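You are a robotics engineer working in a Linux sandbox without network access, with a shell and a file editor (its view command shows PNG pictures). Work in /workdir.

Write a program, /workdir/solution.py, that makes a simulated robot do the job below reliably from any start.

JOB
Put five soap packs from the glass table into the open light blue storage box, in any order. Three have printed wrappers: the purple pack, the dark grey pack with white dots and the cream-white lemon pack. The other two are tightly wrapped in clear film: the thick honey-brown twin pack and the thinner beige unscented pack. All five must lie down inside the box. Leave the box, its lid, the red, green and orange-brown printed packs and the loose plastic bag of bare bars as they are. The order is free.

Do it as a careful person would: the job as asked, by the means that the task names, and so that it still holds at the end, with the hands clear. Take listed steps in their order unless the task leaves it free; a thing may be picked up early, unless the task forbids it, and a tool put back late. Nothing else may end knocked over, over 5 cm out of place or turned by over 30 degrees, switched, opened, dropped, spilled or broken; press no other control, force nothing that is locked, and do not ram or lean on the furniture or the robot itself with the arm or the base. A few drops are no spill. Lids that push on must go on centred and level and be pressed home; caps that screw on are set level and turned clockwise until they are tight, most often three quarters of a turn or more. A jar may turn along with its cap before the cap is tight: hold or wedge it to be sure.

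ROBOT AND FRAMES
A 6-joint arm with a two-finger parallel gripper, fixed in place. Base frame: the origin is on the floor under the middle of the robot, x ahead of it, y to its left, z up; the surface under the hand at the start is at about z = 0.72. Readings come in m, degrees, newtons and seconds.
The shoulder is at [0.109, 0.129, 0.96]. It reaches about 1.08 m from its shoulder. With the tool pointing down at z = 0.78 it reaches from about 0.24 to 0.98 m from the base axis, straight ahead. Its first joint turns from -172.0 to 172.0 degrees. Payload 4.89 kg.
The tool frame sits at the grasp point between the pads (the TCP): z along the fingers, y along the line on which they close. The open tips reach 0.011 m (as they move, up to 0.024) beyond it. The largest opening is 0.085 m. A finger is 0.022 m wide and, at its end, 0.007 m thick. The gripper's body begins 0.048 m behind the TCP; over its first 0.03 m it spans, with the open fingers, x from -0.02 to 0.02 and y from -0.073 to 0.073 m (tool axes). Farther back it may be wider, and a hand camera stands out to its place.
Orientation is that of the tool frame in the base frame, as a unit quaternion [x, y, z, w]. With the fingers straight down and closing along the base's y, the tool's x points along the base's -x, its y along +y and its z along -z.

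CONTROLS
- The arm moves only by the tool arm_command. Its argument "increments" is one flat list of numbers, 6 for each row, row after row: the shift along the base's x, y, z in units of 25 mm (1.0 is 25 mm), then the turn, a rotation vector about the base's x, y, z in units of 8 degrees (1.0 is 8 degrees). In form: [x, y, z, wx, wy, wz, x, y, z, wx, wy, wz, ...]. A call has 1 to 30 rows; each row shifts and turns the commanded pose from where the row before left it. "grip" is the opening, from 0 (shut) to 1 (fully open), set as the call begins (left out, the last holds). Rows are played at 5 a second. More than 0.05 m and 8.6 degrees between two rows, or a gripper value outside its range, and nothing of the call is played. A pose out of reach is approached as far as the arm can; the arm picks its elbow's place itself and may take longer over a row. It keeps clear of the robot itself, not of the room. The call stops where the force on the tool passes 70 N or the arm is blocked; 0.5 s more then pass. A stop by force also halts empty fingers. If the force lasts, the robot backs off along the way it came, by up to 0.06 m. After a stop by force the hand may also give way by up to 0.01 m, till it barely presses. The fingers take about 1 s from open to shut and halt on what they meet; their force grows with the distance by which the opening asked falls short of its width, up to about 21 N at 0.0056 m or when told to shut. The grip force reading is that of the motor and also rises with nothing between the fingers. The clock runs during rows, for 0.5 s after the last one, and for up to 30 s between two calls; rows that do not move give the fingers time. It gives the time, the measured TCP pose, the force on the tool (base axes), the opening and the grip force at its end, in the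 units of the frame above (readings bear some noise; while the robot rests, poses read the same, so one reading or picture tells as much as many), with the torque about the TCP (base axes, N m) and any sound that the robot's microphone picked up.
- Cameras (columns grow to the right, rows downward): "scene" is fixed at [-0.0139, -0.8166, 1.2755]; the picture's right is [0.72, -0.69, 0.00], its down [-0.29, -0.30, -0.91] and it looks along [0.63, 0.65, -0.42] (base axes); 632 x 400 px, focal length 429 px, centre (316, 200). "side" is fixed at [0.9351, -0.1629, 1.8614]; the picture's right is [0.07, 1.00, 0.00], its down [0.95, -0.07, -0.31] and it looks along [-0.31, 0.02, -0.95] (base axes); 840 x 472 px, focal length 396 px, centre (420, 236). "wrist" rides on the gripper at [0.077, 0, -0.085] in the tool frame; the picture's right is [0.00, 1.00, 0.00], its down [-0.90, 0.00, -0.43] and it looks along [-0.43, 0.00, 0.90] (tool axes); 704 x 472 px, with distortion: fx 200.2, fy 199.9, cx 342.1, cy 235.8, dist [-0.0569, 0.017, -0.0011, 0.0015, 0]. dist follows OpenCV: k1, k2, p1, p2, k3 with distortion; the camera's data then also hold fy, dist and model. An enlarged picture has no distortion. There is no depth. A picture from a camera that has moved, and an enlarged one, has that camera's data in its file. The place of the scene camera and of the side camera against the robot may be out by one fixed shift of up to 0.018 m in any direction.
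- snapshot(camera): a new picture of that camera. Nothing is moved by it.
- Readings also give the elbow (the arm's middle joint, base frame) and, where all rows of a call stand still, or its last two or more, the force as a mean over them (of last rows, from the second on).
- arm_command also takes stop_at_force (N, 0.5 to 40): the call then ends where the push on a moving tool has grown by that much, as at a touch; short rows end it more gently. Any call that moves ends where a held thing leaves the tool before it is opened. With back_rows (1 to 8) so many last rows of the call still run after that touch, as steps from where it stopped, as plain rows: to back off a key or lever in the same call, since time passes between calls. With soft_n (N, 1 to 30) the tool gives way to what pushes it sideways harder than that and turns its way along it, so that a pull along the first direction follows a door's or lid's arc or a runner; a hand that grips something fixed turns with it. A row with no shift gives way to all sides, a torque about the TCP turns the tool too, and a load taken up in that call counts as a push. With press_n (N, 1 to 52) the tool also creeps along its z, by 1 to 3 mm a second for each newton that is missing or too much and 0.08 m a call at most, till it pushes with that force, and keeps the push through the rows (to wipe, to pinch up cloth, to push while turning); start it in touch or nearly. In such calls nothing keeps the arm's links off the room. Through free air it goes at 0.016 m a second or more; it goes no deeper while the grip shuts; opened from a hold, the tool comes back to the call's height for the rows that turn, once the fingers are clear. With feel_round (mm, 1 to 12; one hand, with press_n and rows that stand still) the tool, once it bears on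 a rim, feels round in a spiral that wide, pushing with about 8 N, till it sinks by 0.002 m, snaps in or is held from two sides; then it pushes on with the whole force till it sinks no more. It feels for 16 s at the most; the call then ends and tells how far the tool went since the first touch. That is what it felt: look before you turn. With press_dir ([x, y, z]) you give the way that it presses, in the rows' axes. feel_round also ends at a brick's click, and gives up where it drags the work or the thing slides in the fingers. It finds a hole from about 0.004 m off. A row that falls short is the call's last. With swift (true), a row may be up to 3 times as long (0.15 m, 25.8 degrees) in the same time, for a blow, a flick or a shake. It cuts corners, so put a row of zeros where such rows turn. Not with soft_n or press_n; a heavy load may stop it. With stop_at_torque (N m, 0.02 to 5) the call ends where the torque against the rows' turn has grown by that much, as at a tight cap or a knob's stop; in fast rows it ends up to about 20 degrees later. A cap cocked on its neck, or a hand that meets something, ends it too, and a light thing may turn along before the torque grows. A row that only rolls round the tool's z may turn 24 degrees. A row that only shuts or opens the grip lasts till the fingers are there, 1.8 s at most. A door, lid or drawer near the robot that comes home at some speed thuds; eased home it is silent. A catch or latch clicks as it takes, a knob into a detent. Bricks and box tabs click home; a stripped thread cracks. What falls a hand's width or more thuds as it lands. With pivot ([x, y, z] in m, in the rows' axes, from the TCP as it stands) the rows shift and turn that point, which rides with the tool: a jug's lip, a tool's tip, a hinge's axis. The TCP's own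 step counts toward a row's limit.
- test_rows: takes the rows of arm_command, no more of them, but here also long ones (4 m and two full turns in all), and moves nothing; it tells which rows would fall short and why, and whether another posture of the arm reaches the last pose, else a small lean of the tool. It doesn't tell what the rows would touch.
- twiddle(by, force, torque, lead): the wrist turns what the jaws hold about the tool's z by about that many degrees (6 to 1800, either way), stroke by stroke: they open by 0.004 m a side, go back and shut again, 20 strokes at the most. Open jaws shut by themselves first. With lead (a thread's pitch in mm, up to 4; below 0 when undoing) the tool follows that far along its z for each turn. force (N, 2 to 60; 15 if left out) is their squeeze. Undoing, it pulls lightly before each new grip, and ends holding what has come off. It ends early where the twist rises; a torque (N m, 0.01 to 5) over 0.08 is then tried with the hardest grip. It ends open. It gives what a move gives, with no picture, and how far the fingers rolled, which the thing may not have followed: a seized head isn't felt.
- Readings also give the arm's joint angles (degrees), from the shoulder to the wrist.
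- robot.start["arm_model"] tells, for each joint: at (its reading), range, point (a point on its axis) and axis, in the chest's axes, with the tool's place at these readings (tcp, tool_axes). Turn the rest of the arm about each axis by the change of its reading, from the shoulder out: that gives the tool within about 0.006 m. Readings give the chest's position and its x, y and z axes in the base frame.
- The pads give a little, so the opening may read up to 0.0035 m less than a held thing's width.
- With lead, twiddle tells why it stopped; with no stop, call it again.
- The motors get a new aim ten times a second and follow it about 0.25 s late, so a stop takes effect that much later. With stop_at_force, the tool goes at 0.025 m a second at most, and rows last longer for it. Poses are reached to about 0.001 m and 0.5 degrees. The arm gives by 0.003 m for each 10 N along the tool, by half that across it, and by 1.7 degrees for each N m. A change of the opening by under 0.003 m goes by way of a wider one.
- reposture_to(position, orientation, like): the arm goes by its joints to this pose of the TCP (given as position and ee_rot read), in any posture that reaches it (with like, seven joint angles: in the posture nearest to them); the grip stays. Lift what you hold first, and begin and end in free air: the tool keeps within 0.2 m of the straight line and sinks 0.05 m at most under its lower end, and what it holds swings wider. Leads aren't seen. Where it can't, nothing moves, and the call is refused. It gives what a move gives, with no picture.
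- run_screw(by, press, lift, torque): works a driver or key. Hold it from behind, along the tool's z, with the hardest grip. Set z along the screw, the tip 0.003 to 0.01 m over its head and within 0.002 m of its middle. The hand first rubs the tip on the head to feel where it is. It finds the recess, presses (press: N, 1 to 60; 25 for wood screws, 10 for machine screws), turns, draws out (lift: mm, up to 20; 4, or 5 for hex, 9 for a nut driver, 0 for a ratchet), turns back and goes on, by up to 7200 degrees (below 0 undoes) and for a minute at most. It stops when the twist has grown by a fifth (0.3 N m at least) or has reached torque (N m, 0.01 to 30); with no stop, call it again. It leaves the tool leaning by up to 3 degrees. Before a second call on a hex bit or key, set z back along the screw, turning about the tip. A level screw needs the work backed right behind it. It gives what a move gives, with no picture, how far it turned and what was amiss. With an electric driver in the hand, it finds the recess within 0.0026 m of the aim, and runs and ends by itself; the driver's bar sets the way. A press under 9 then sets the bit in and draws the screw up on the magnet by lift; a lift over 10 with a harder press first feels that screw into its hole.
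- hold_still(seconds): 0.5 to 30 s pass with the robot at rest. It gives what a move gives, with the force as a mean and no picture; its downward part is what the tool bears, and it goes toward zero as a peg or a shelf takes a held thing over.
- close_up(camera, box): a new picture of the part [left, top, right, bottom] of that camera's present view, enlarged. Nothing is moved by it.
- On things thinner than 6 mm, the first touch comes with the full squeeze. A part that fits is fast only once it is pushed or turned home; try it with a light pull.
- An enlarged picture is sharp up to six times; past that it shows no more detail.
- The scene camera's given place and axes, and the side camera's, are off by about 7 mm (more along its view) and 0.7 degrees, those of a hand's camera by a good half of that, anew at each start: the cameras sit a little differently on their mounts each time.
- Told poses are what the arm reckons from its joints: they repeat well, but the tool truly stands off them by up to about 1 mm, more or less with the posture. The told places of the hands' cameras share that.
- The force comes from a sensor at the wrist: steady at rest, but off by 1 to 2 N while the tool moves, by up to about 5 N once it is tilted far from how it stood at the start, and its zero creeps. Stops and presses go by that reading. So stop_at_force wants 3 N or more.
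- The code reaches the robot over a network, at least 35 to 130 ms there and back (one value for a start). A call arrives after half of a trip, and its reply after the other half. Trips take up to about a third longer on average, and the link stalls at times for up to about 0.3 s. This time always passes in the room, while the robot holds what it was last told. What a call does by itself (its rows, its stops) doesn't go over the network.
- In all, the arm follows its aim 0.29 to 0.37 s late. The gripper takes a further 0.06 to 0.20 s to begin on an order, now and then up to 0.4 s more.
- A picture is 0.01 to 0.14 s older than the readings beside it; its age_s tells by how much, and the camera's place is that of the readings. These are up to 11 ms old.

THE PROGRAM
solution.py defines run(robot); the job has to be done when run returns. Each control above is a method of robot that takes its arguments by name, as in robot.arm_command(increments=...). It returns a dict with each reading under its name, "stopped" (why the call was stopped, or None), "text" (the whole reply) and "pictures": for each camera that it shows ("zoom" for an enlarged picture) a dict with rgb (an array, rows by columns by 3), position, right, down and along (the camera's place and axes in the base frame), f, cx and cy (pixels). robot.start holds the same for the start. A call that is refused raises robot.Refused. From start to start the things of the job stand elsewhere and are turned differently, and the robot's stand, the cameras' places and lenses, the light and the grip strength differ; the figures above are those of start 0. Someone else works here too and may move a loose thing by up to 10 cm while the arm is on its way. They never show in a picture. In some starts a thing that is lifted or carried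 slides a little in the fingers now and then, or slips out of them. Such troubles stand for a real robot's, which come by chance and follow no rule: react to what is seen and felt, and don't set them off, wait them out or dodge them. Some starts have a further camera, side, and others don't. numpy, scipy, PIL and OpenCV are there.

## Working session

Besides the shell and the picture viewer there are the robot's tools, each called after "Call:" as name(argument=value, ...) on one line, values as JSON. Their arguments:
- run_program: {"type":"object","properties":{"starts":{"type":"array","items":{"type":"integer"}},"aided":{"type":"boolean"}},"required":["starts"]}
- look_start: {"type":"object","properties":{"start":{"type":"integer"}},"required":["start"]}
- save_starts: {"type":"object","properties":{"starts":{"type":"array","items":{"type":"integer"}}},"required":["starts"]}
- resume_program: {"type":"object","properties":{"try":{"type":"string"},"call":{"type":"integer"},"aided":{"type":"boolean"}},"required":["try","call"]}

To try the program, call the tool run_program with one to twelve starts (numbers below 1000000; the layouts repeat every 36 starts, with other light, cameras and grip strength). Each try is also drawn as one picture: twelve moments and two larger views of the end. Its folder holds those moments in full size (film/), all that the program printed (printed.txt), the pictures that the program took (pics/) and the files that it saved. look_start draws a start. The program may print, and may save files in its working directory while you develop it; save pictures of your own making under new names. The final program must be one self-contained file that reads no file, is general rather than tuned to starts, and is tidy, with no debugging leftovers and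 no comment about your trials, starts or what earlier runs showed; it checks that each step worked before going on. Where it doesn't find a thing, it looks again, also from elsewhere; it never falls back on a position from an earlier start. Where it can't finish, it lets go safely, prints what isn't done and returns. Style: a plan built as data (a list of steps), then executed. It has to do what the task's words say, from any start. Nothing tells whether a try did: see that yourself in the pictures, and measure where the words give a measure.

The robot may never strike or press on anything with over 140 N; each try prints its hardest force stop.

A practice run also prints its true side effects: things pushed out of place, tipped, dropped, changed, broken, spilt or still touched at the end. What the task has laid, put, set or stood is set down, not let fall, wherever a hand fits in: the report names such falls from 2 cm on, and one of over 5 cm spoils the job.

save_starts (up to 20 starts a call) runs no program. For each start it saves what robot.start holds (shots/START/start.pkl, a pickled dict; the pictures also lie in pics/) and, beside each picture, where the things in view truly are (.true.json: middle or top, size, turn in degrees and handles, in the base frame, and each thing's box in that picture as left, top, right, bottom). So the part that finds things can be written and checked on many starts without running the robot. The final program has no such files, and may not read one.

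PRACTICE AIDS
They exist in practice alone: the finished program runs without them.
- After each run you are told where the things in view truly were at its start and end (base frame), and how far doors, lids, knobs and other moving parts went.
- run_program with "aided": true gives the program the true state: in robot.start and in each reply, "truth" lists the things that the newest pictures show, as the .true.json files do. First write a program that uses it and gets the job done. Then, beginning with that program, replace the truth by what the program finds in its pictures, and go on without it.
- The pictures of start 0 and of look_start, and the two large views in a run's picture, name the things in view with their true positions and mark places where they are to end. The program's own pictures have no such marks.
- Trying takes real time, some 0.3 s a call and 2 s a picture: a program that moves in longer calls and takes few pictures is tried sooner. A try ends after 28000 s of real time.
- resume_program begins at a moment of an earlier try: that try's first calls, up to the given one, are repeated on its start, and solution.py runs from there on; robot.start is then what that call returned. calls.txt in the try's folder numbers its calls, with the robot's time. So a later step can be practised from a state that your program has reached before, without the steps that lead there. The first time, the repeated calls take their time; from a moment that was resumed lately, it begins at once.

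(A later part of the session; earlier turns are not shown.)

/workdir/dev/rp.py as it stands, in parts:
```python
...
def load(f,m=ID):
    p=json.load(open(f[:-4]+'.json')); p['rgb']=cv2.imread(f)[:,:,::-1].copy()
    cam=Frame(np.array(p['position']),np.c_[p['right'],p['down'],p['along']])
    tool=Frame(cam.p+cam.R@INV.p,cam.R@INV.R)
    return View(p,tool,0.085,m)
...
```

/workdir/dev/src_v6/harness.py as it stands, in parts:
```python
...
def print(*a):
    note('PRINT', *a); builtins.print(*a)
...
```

```bash
cd /workdir && cat runs/027_start90028/printed.txt; ls runs/027_start90028 runs/027_start90028/pics | head -80; sed -n 1,70p runs/027_start90028/calls.txt | cut -c1-220
```

```text
Trouble: the fingers met something on their way to the lemon pack.
Trouble: the purple pack slipped out of the fingers.
All five packs lie in the box.
runs/027_start90028:
calls.txt
film
film.png
pics
printed.txt
solution.py

runs/027_start90028/pics:
000_scene.json
000_scene.png
000_side.json
000_side.png
000_wrist.json
000_wrist.png
002_wrist.json
002_wrist.png
006_wrist.json
006_wrist.png
009_wrist.json
009_wrist.png
011_wrist.json
011_wrist.png
014_wrist.json
014_wrist.png
017_wrist.json
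017_wrist.png
020_wrist.json
020_wrist.png
024_wrist.json
024_wrist.png
027_wrist.json
027_wrist.png
033_wrist.json
033_wrist.png
035_wrist.json
035_wrist.png
040_wrist.json
040_wrist.png
050_wrist.json
050_wrist.png
052_wrist.json
052_wrist.png
055_wrist.json
055_wrist.png
057_wrist.json
057_wrist.png
062_wrist.json
062_wrist.png
070_wrist.json
070_wrist.png
080_wrist.json
080_wrist.png
082_wrist.json
082_wrist.png
086_wrist.json
086_wrist.png
088_wrist.json
088_wrist.png
091_wrist.json
091_wrist.png
098_wrist.json
098_wrist.png
107_wrist.json
107_wrist.png
109_wrist.json
109_wrist.png
113_wrist.json
113_wrist.png
115_wrist.json
115_wrist.png
118_wrist.json
118_wrist.png
125_wrist.json
125_wrist.png
133_wrist.json
133_wrist.png
135_wrist.json
135_wrist.png
138_wrist.json
1 1.1 s arm_command
2 1.2 s snapshot
3 8.0 s arm_command
4 8.9 s arm_command
5 9.1 s snapshot
6 13.3 s arm_command
7 13.4 s snapshot
8 17.1 s arm_command
9 17.2 s snapshot
10 20.1 s arm_command
11 20.2 s snapshot
12 26.0 s arm_command
13 26.1 s snapshot
14 31.4 s arm_command
15 31.5 s snapshot
16 48.6 s arm_command
17 53.0 s arm_command
18 53.1 s snapshot
19 55.7 s arm_command
20 55.8 s snapshot
21 59.0 s arm_command
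22 65.8 s arm_command
23 71.7 s arm_command
24 71.8 s snapshot
25 73.5 s arm_command
26 73.6 s snapshot
27 81.0 s arm_command
28 82.8 s arm_command
29 85.0 s arm_command
30 85.1 s snapshot
31 86.5 s arm_command
32 88.3 s arm_command
33 89.6 s arm_command
34 92.8 s arm_command
35 99.5 s arm_command
36 101.2 s arm_command
37 101.3 s snapshot
38 103.1 s arm_command
39 103.2 s snapshot
40 105.3 s arm_command
41 105.4 s snapshot
42 107.2 s arm_command
43 107.3 s snapshot
44 115.0 s arm_command
45 116.7 s arm_command
46 118.9 s arm_command
47 118.9 s snapshot
48 120.3 s arm_command
49 122.9 s arm_command
50 125.1 s arm_command
51 127.1 s arm_command
52 132.5 s arm_command
53 132.5 s snapshot
54 134.3 s arm_command
55 141.1 s arm_command
56 142.1 s arm_command
57 144.9 s arm_command
58 146.5 s arm_command
59 149.8 s arm_command
60 151.8 s arm_command
61 151.9 s snapshot
62 153.6 s arm_command
63 153.7 s snapshot
64 155.4 s arm_command
65 159.2 s arm_command
66 159.3 s snapshot
67 161.0 s arm_command
68 161.1 s snapshot
69 163.8 s arm_command
70 165.9 s arm_command
```

View /workdir/runs/027_start90028/film.png

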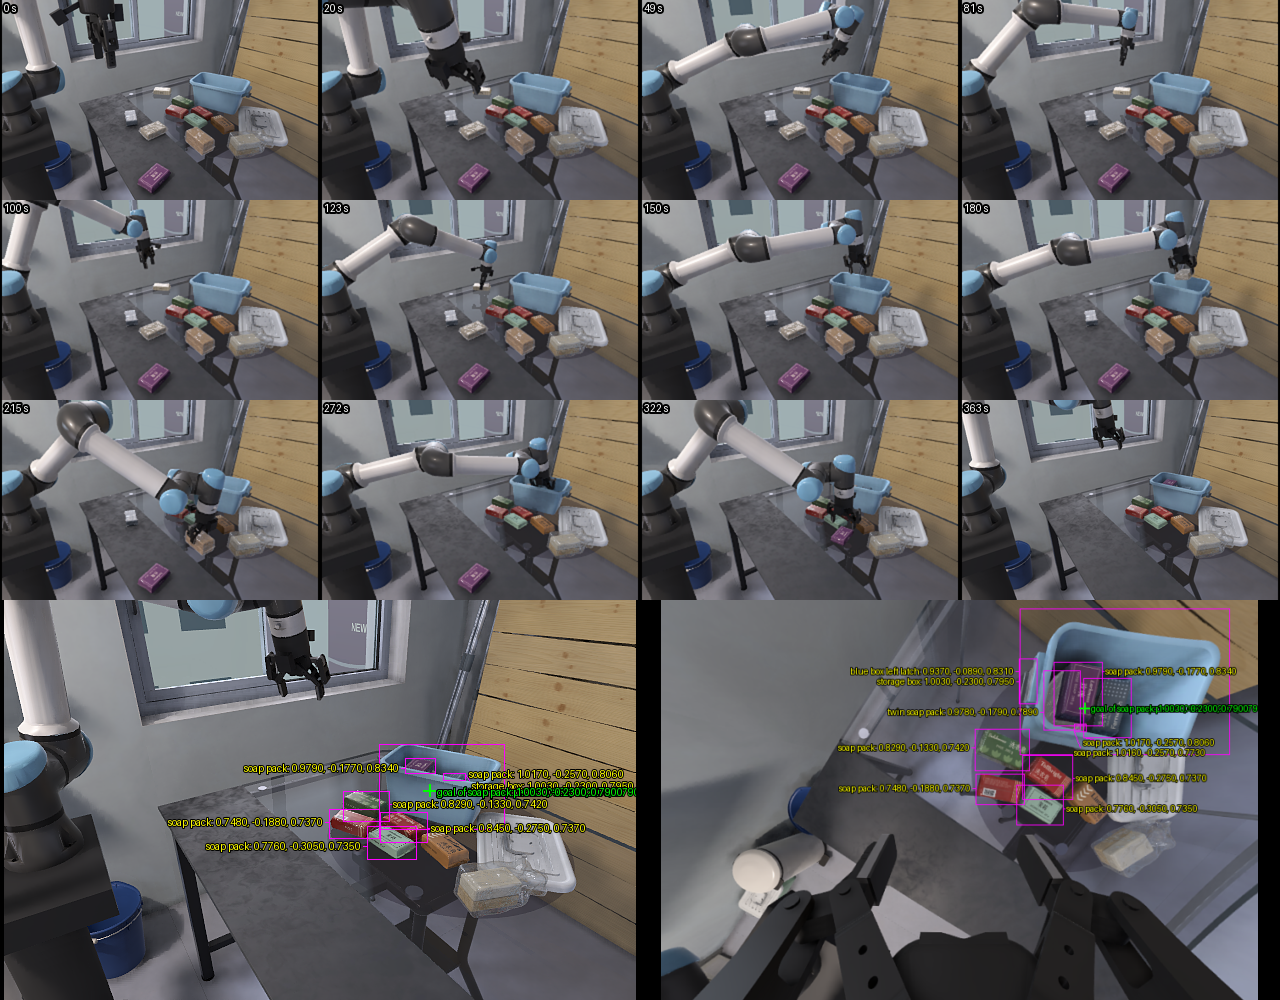

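```bash
cd /workdir && python3 -c "
from PIL import Image, ImageDraw
import json
names=['024','027','033','035','040']
W,H=704,472
im=Image.new('RGB',(W*2,H*3))
for i,n in enumerate(names):
    p=Image.open(f'runs/027_start90028/pics/{n}_wrist.png').convert('RGB')
    ImageDraw.Draw(p).text((5,5),n,fill=(255,255,0))
    im.paste(p,((i%2)*W,(i//2)*H))
    d=json.load(open(f'runs/027_start90028/pics/{n}_wrist.json'))
    print(n,d.get('position'))
im.save('/tmp/m90028.png')
"; grep -n "met something" -B32 -A12 solution.py; cat runs/02[567]_start*/printed.txt | sed -E 's/the (twin|grey|lemon|purple|beige) pack/a pack/' | sort | uniq -c
```

```text
024 [1.0226, -0.2987, 1.0288]
027 [0.9639, -0.171, 1.029]
033 [0.7688, 0.0322, 1.0293]
035 [0.8633, 0.1371, 1.0291]
040 [0.7837, 0.1136, 0.9005]
1173-        searches = [SURVEY, WIDER_SURVEY + SURVEY]
1174-        if name in self.released and room_in_box(self.box, self.released[name]) > -0.1:
1175-            searches.insert(1, [])
1176-        for _ in range(10):
1177-            guess = self.known(name)
1178-            if guess is None:
1179-                if not searches:
1180-                    break
1181-                self.search(name, searches.pop(0))
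1182-                continue
1183-            pack = self.examine(guess)
1184-            self.things = self.others(name) + ([pack] if pack else [])
1185-            if pack and apart(pack.frame.p, guess.frame.p) < 0.04:
1186-                return pack
1187-        return None
1188-
1189-    # Handling
1190-
1191-    def pick(self, pack, grasp):
1192-        """Grip a pack, after a last look from just above it, and check the width that is held."""
1193-        arm = self.arm
1194-        above = grasp.tool.shifted(0.055 * grasp.way)
1195-        arm.move(above.at_height(max(SAFE, above.p[2])), grip=grasp.opening / WIDEST)
1196-        arm.move(above, 0.03)
1197-        fit = fit_pack([Silhouette(arm.look(), pack.frame.p)], pack, ON_LEVEL)
1198-        shift = fit.pack.frame.p - pack.frame.p
1199-        if fit.sharpness < SHARP - 0.03 or np.linalg.norm(shift) > 0.01:
1200-            raise Trouble(f"the {pack.name} pack is no longer where it was measured")
1201-        goal = grasp.tool.shifted(shift / 2)
1202-        arm.move(goal.shifted(0.035 * grasp.way), 0.02)
1203-        if arm.feel(goal, 0.004) > 0.005 and arm.feel(goal, 0.002) > 0.005:
1204-            self.failed.append(grasp.tool.p)
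1205:            raise Trouble(f"the fingers met something on their way to the {pack.name} pack")
1206-        arm.set_opening(0, rows=1)
1207-        if abs(arm.opening - grasp.hold.width) > 0.006:
1208-            self.failed.append(grasp.tool.p)
1209-            arm.set_opening(grasp.opening)
1210-            raise Trouble(f"the fingers did not close on the {pack.name} pack")
1211-        arm.hold, self.failed = grasp.hold, []
1212-
1213-    def carry(self, place):
1214-        """Lift the held pack and bring it over the place, high enough for the rim only near the box."""
1215-        arm = self.arm
1216-        sag = max(tool.p[2] - tool.world(arm.hold.pack.corners)[:, 2].min() for tool in (arm.tool, place))
1217-        tops = [thing.top for thing in self.others(arm.hold.pack.name) if not self.inside(thing)]
     36 All five packs lie in the box.
     13 Trouble: a pack is no longer where it was measured.
     17 Trouble: a pack slipped out of the fingers.
      1 Trouble: the fingers met something on their way to a pack.
```

View /tmp/m90028.png

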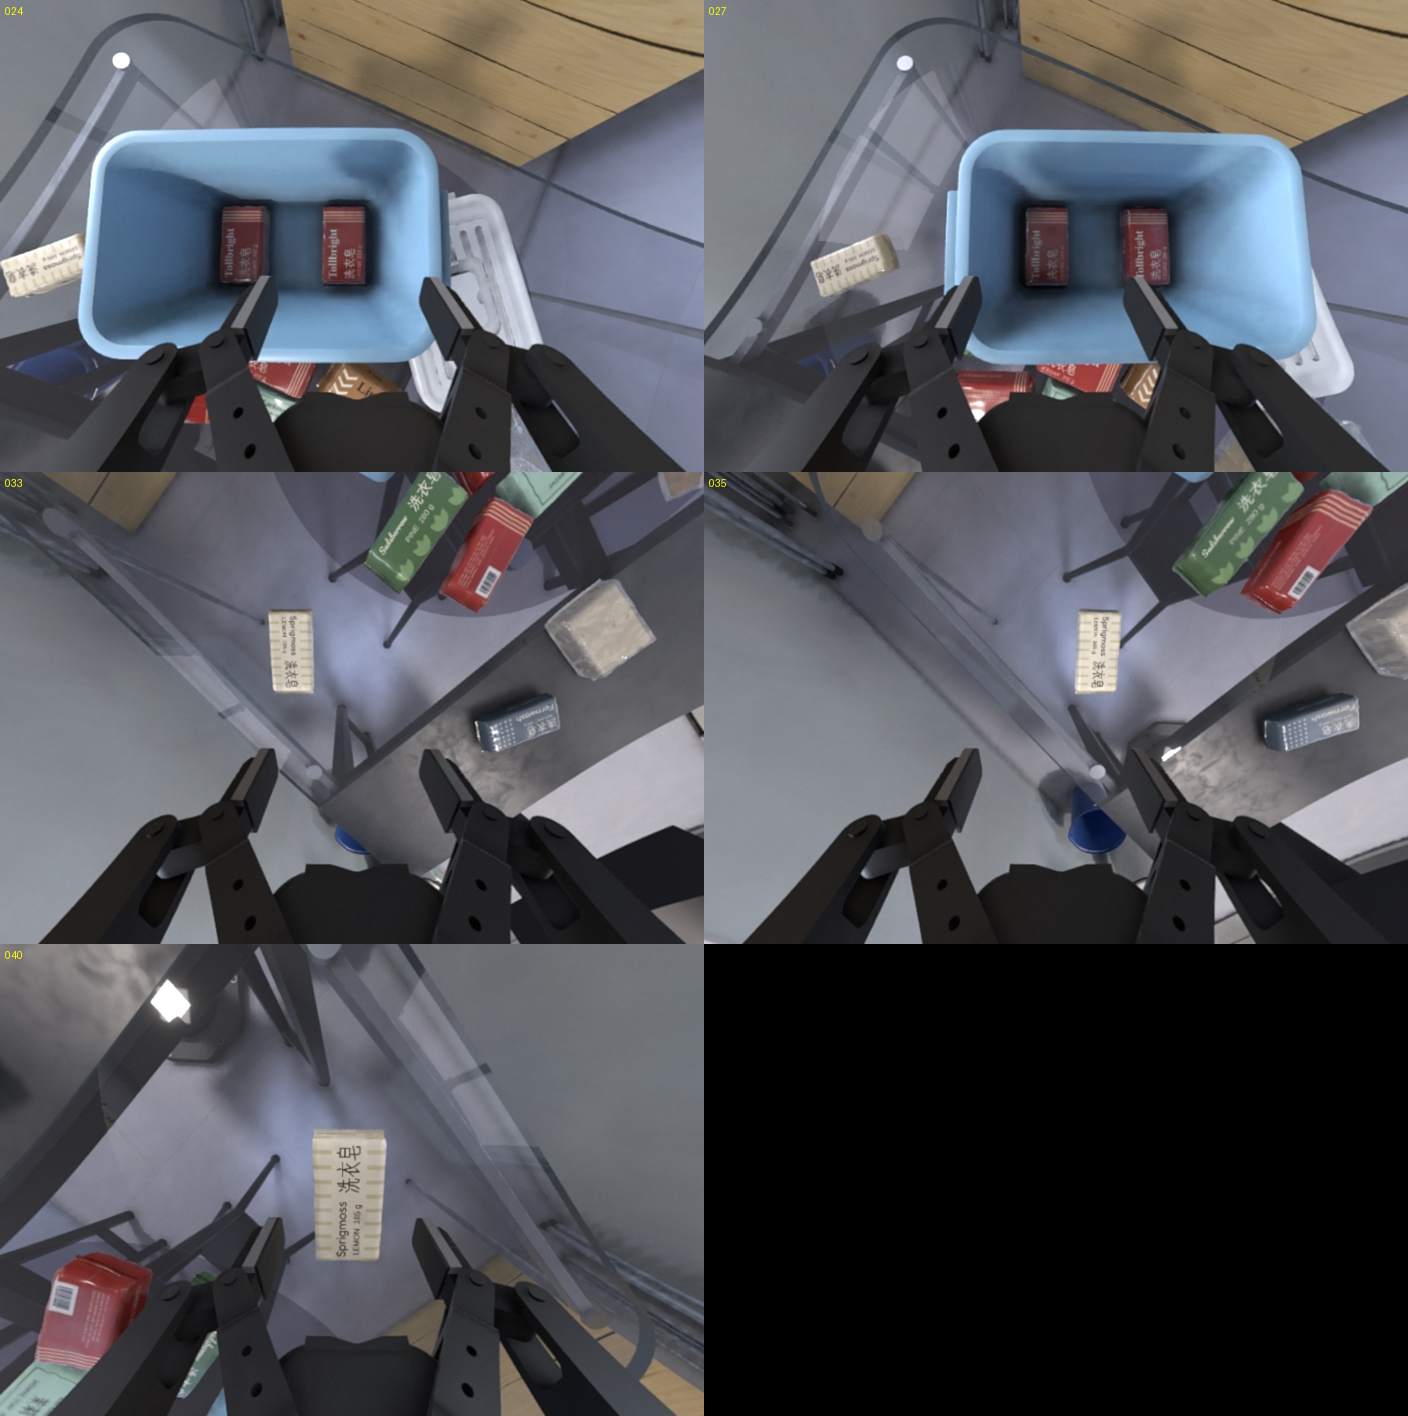

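```bash
cd /workdir && python3 -c "
from PIL import Image, ImageDraw
import json, numpy as np
names=['033','050','035','052','040','062']
W,H=704,472
im=Image.new('RGB',(W*2,H*3))
for i,n in enumerate(names):
    p=Image.open(f'runs/027_start90028/pics/{n}_wrist.png').convert('RGB')
    ImageDraw.Draw(p).text((5,5),n,fill=(255,255,0))
    im.paste(p,((i%2)*W,(i//2)*H))
    d=json.load(open(f'runs/027_start90028/pics/{n}_wrist.json'))
    print(n,d.get('position'),d.get('right'),d.get('along'))
im.save('/tmp/m90028b.png')
"
```

```text
033 [0.7688, 0.0322, 1.0293] [-0.6714, -0.7411, 0.0035] [-0.1747, 0.1537, -0.9726]
050 [0.7703, 0.0333, 1.0298] [-0.667, -0.7451, -0.0019] [-0.1724, 0.1568, -0.9724]
035 [0.8633, 0.1371, 1.0291] [-0.6716, -0.7409, 0.0043] [-0.1753, 0.1532, -0.9726]
052 [0.8629, 0.1369, 1.0293] [-0.667, -0.7451, -0.0011] [-0.1731, 0.1563, -0.9724]
040 [0.7837, 0.1136, 0.9005] [0.669, 0.7432, 0.0034] [0.175, -0.1531, -0.9726]
062 [0.8155, 0.1705, 0.9008] [0.6521, 0.7581, -0.0001] [0.1777, -0.1531, -0.9722]
```

View /tmp/m90028b.png

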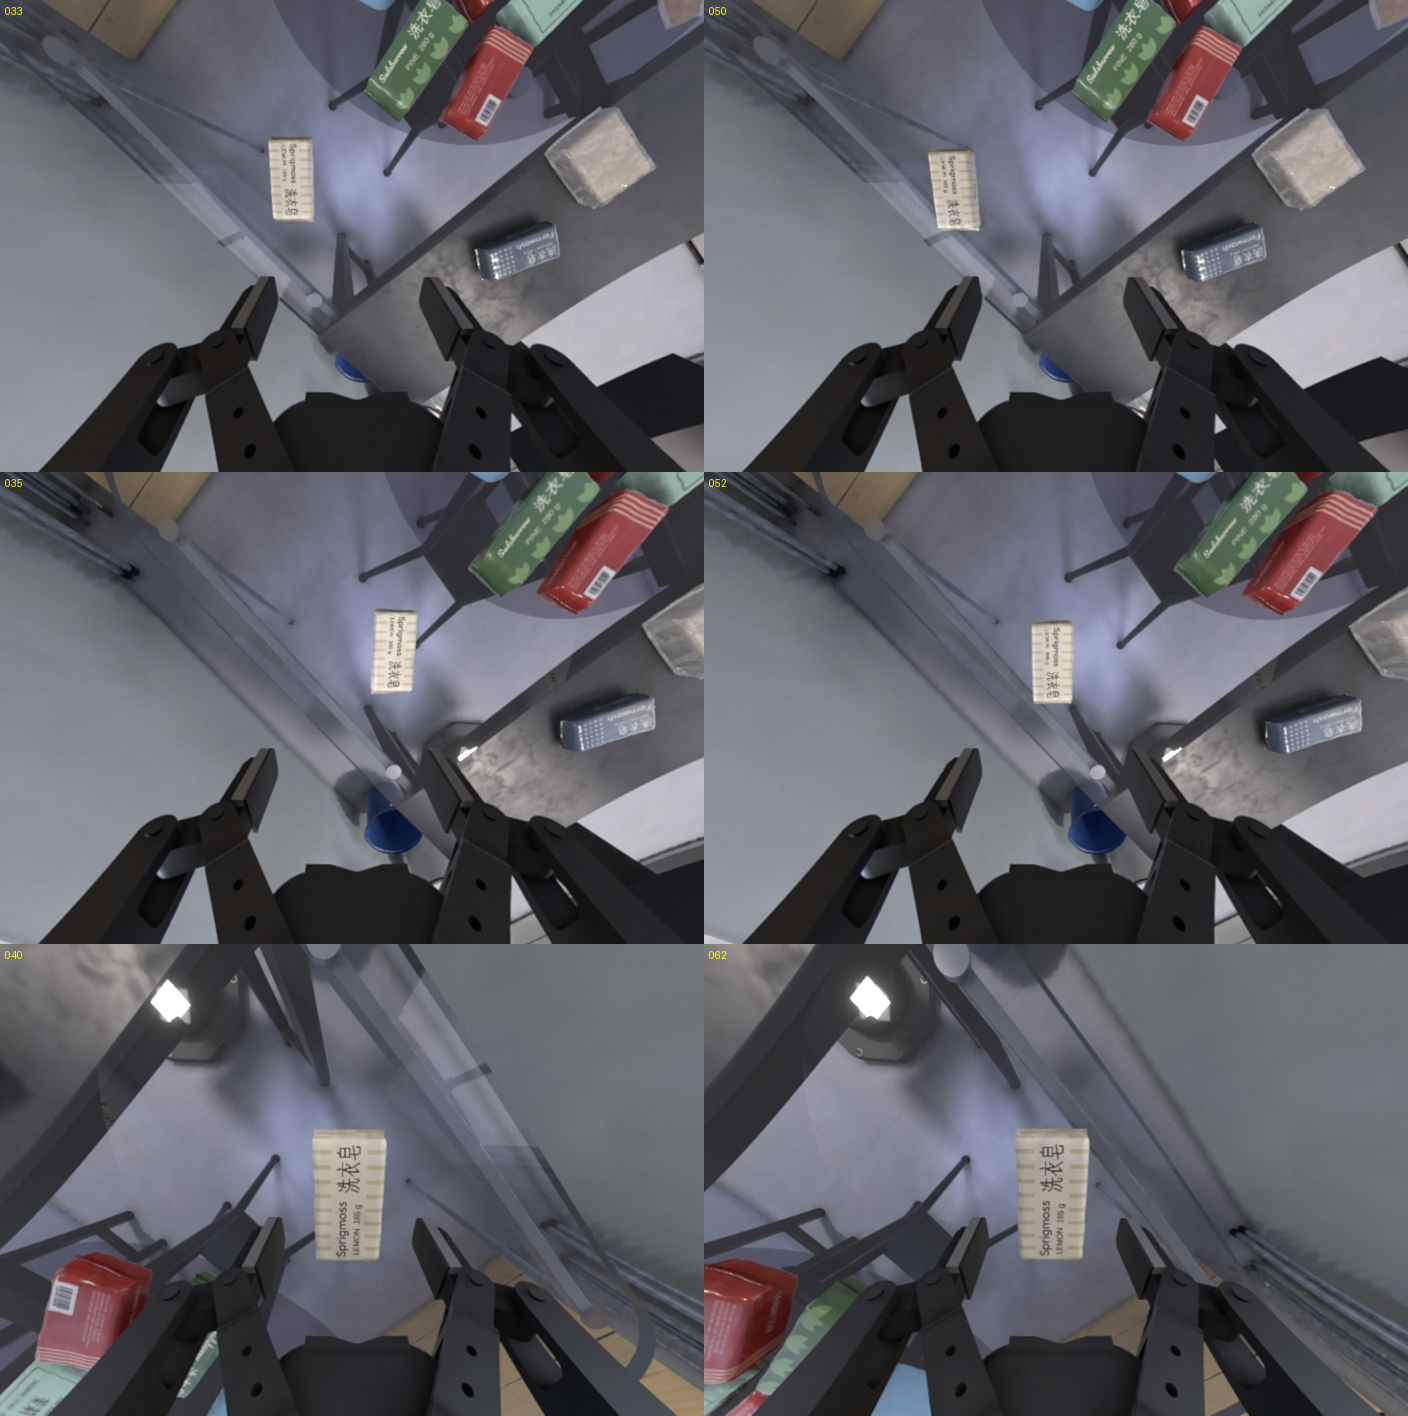

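```bash
cd /workdir && python3 -c "
from PIL import Image, ImageDraw
import glob
ds=sorted(glob.glob('runs/027_start*'))
W,H=440,295
im=Image.new('RGB',(W*4,H*3))
for i,d in enumerate(ds):
    f=sorted(glob.glob(d+'/pics/*_wrist.png'))[-1]
    p=Image.open(f).convert('RGB').resize((W,H))
    ImageDraw.Draw(p).text((5,5),d[-5:],fill=(255,255,0))
    im.paste(p,((i%4)*W,(i//4)*H))
im.save('/tmp/ends027.png')
"; md5sum solution.py runs/027_start90035/solution.py runs/025_start90000/solution.py; grep -nE "open\(|truth|pickle|imwrite|imread|\.save\(|aided|trial|debug" solution.py; grep -nE "^(import|from) " solution.py; sed -n '/^def run/,$p' solution.py; for d in runs/02[567]_start*; do grep -c slipped $d/printed.txt; done | awk '$1>0{n++} {s+=$1} END{print s" slips in "n" tries"}'
```

```text
935a8cf625a2edc666b63802d863f64a  solution.py
935a8cf625a2edc666b63802d863f64a  runs/027_start90035/solution.py
935a8cf625a2edc666b63802d863f64a  runs/025_start90000/solution.py
8:from collections import namedtuple
10:import cv2
11:import numpy as np
12:from scipy import ndimage
13:from scipy.optimize import least_squares, linear_sum_assignment
14:from scipy.spatial.transform import Rotation
def run(robot):
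    """Execute PLAN. The order of the packs is free, so one that fails does not hold up the others."""
    job = Job(robot)
    for action, *arguments in PLAN:
        try:
            getattr(job, action)(*arguments)
        except (Trouble, ValueError, cv2.error) as trouble:
            print(f"Step {action} failed: {trouble}.")
            if job.box is None:
                break
    missing = [name for name in WANTED if name not in job.stowed]
    print(f"Not done, not lying in the box: {', '.join(missing)}." if missing else "All five packs lie in the box.")
17 slips in 11 tries
```

View /tmp/ends027.png

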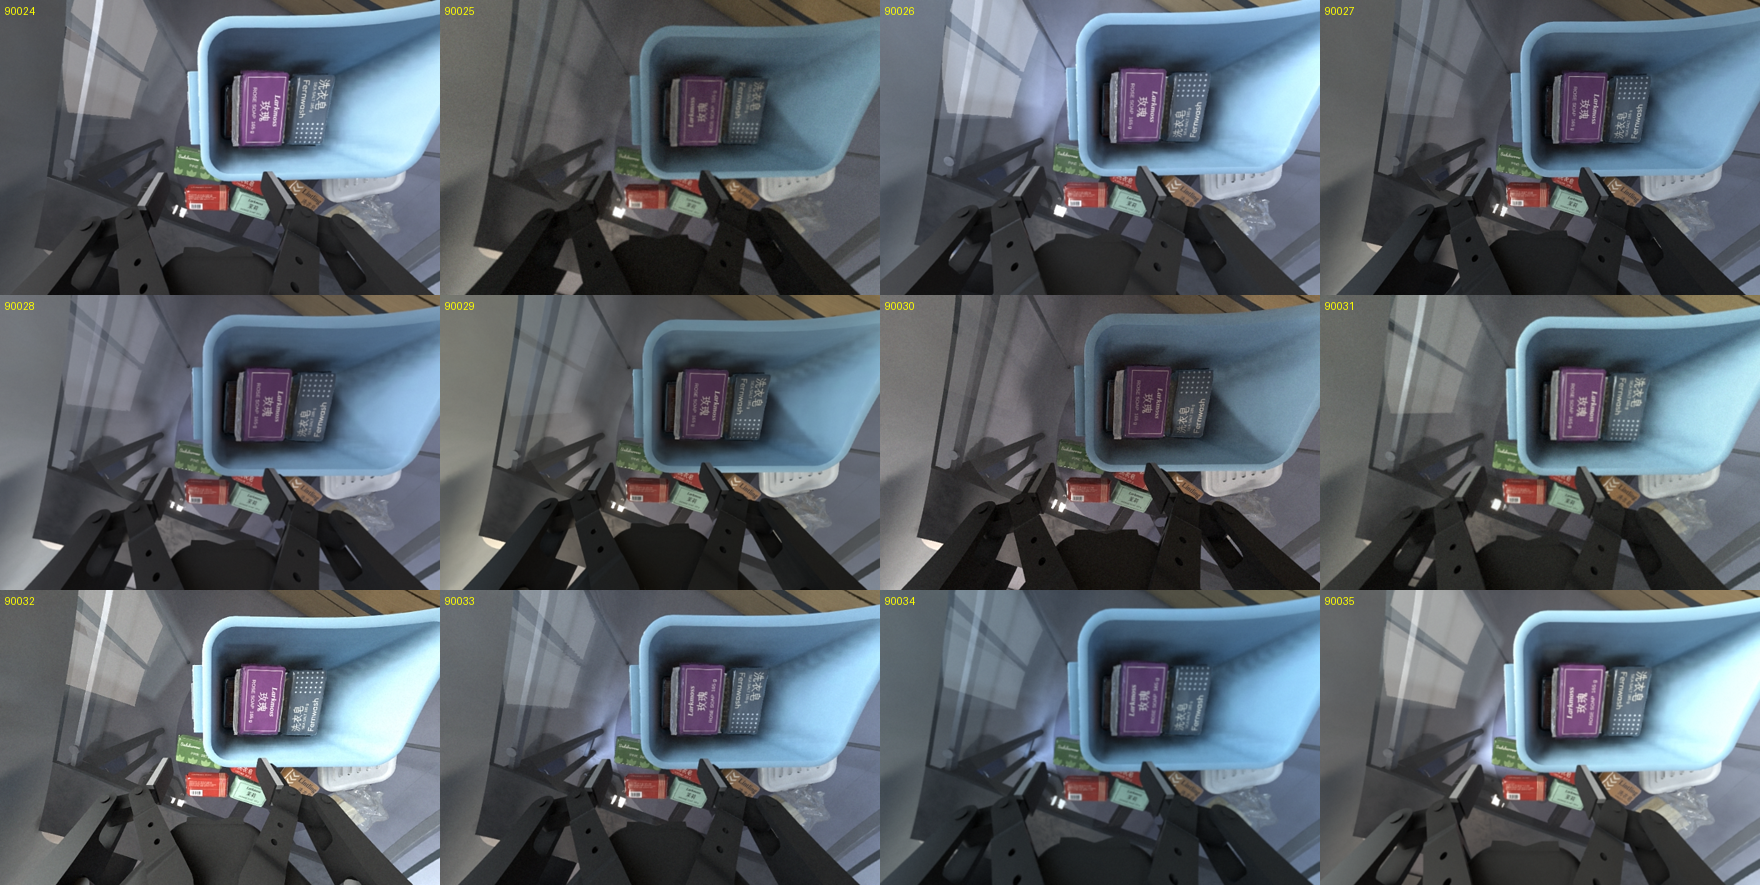

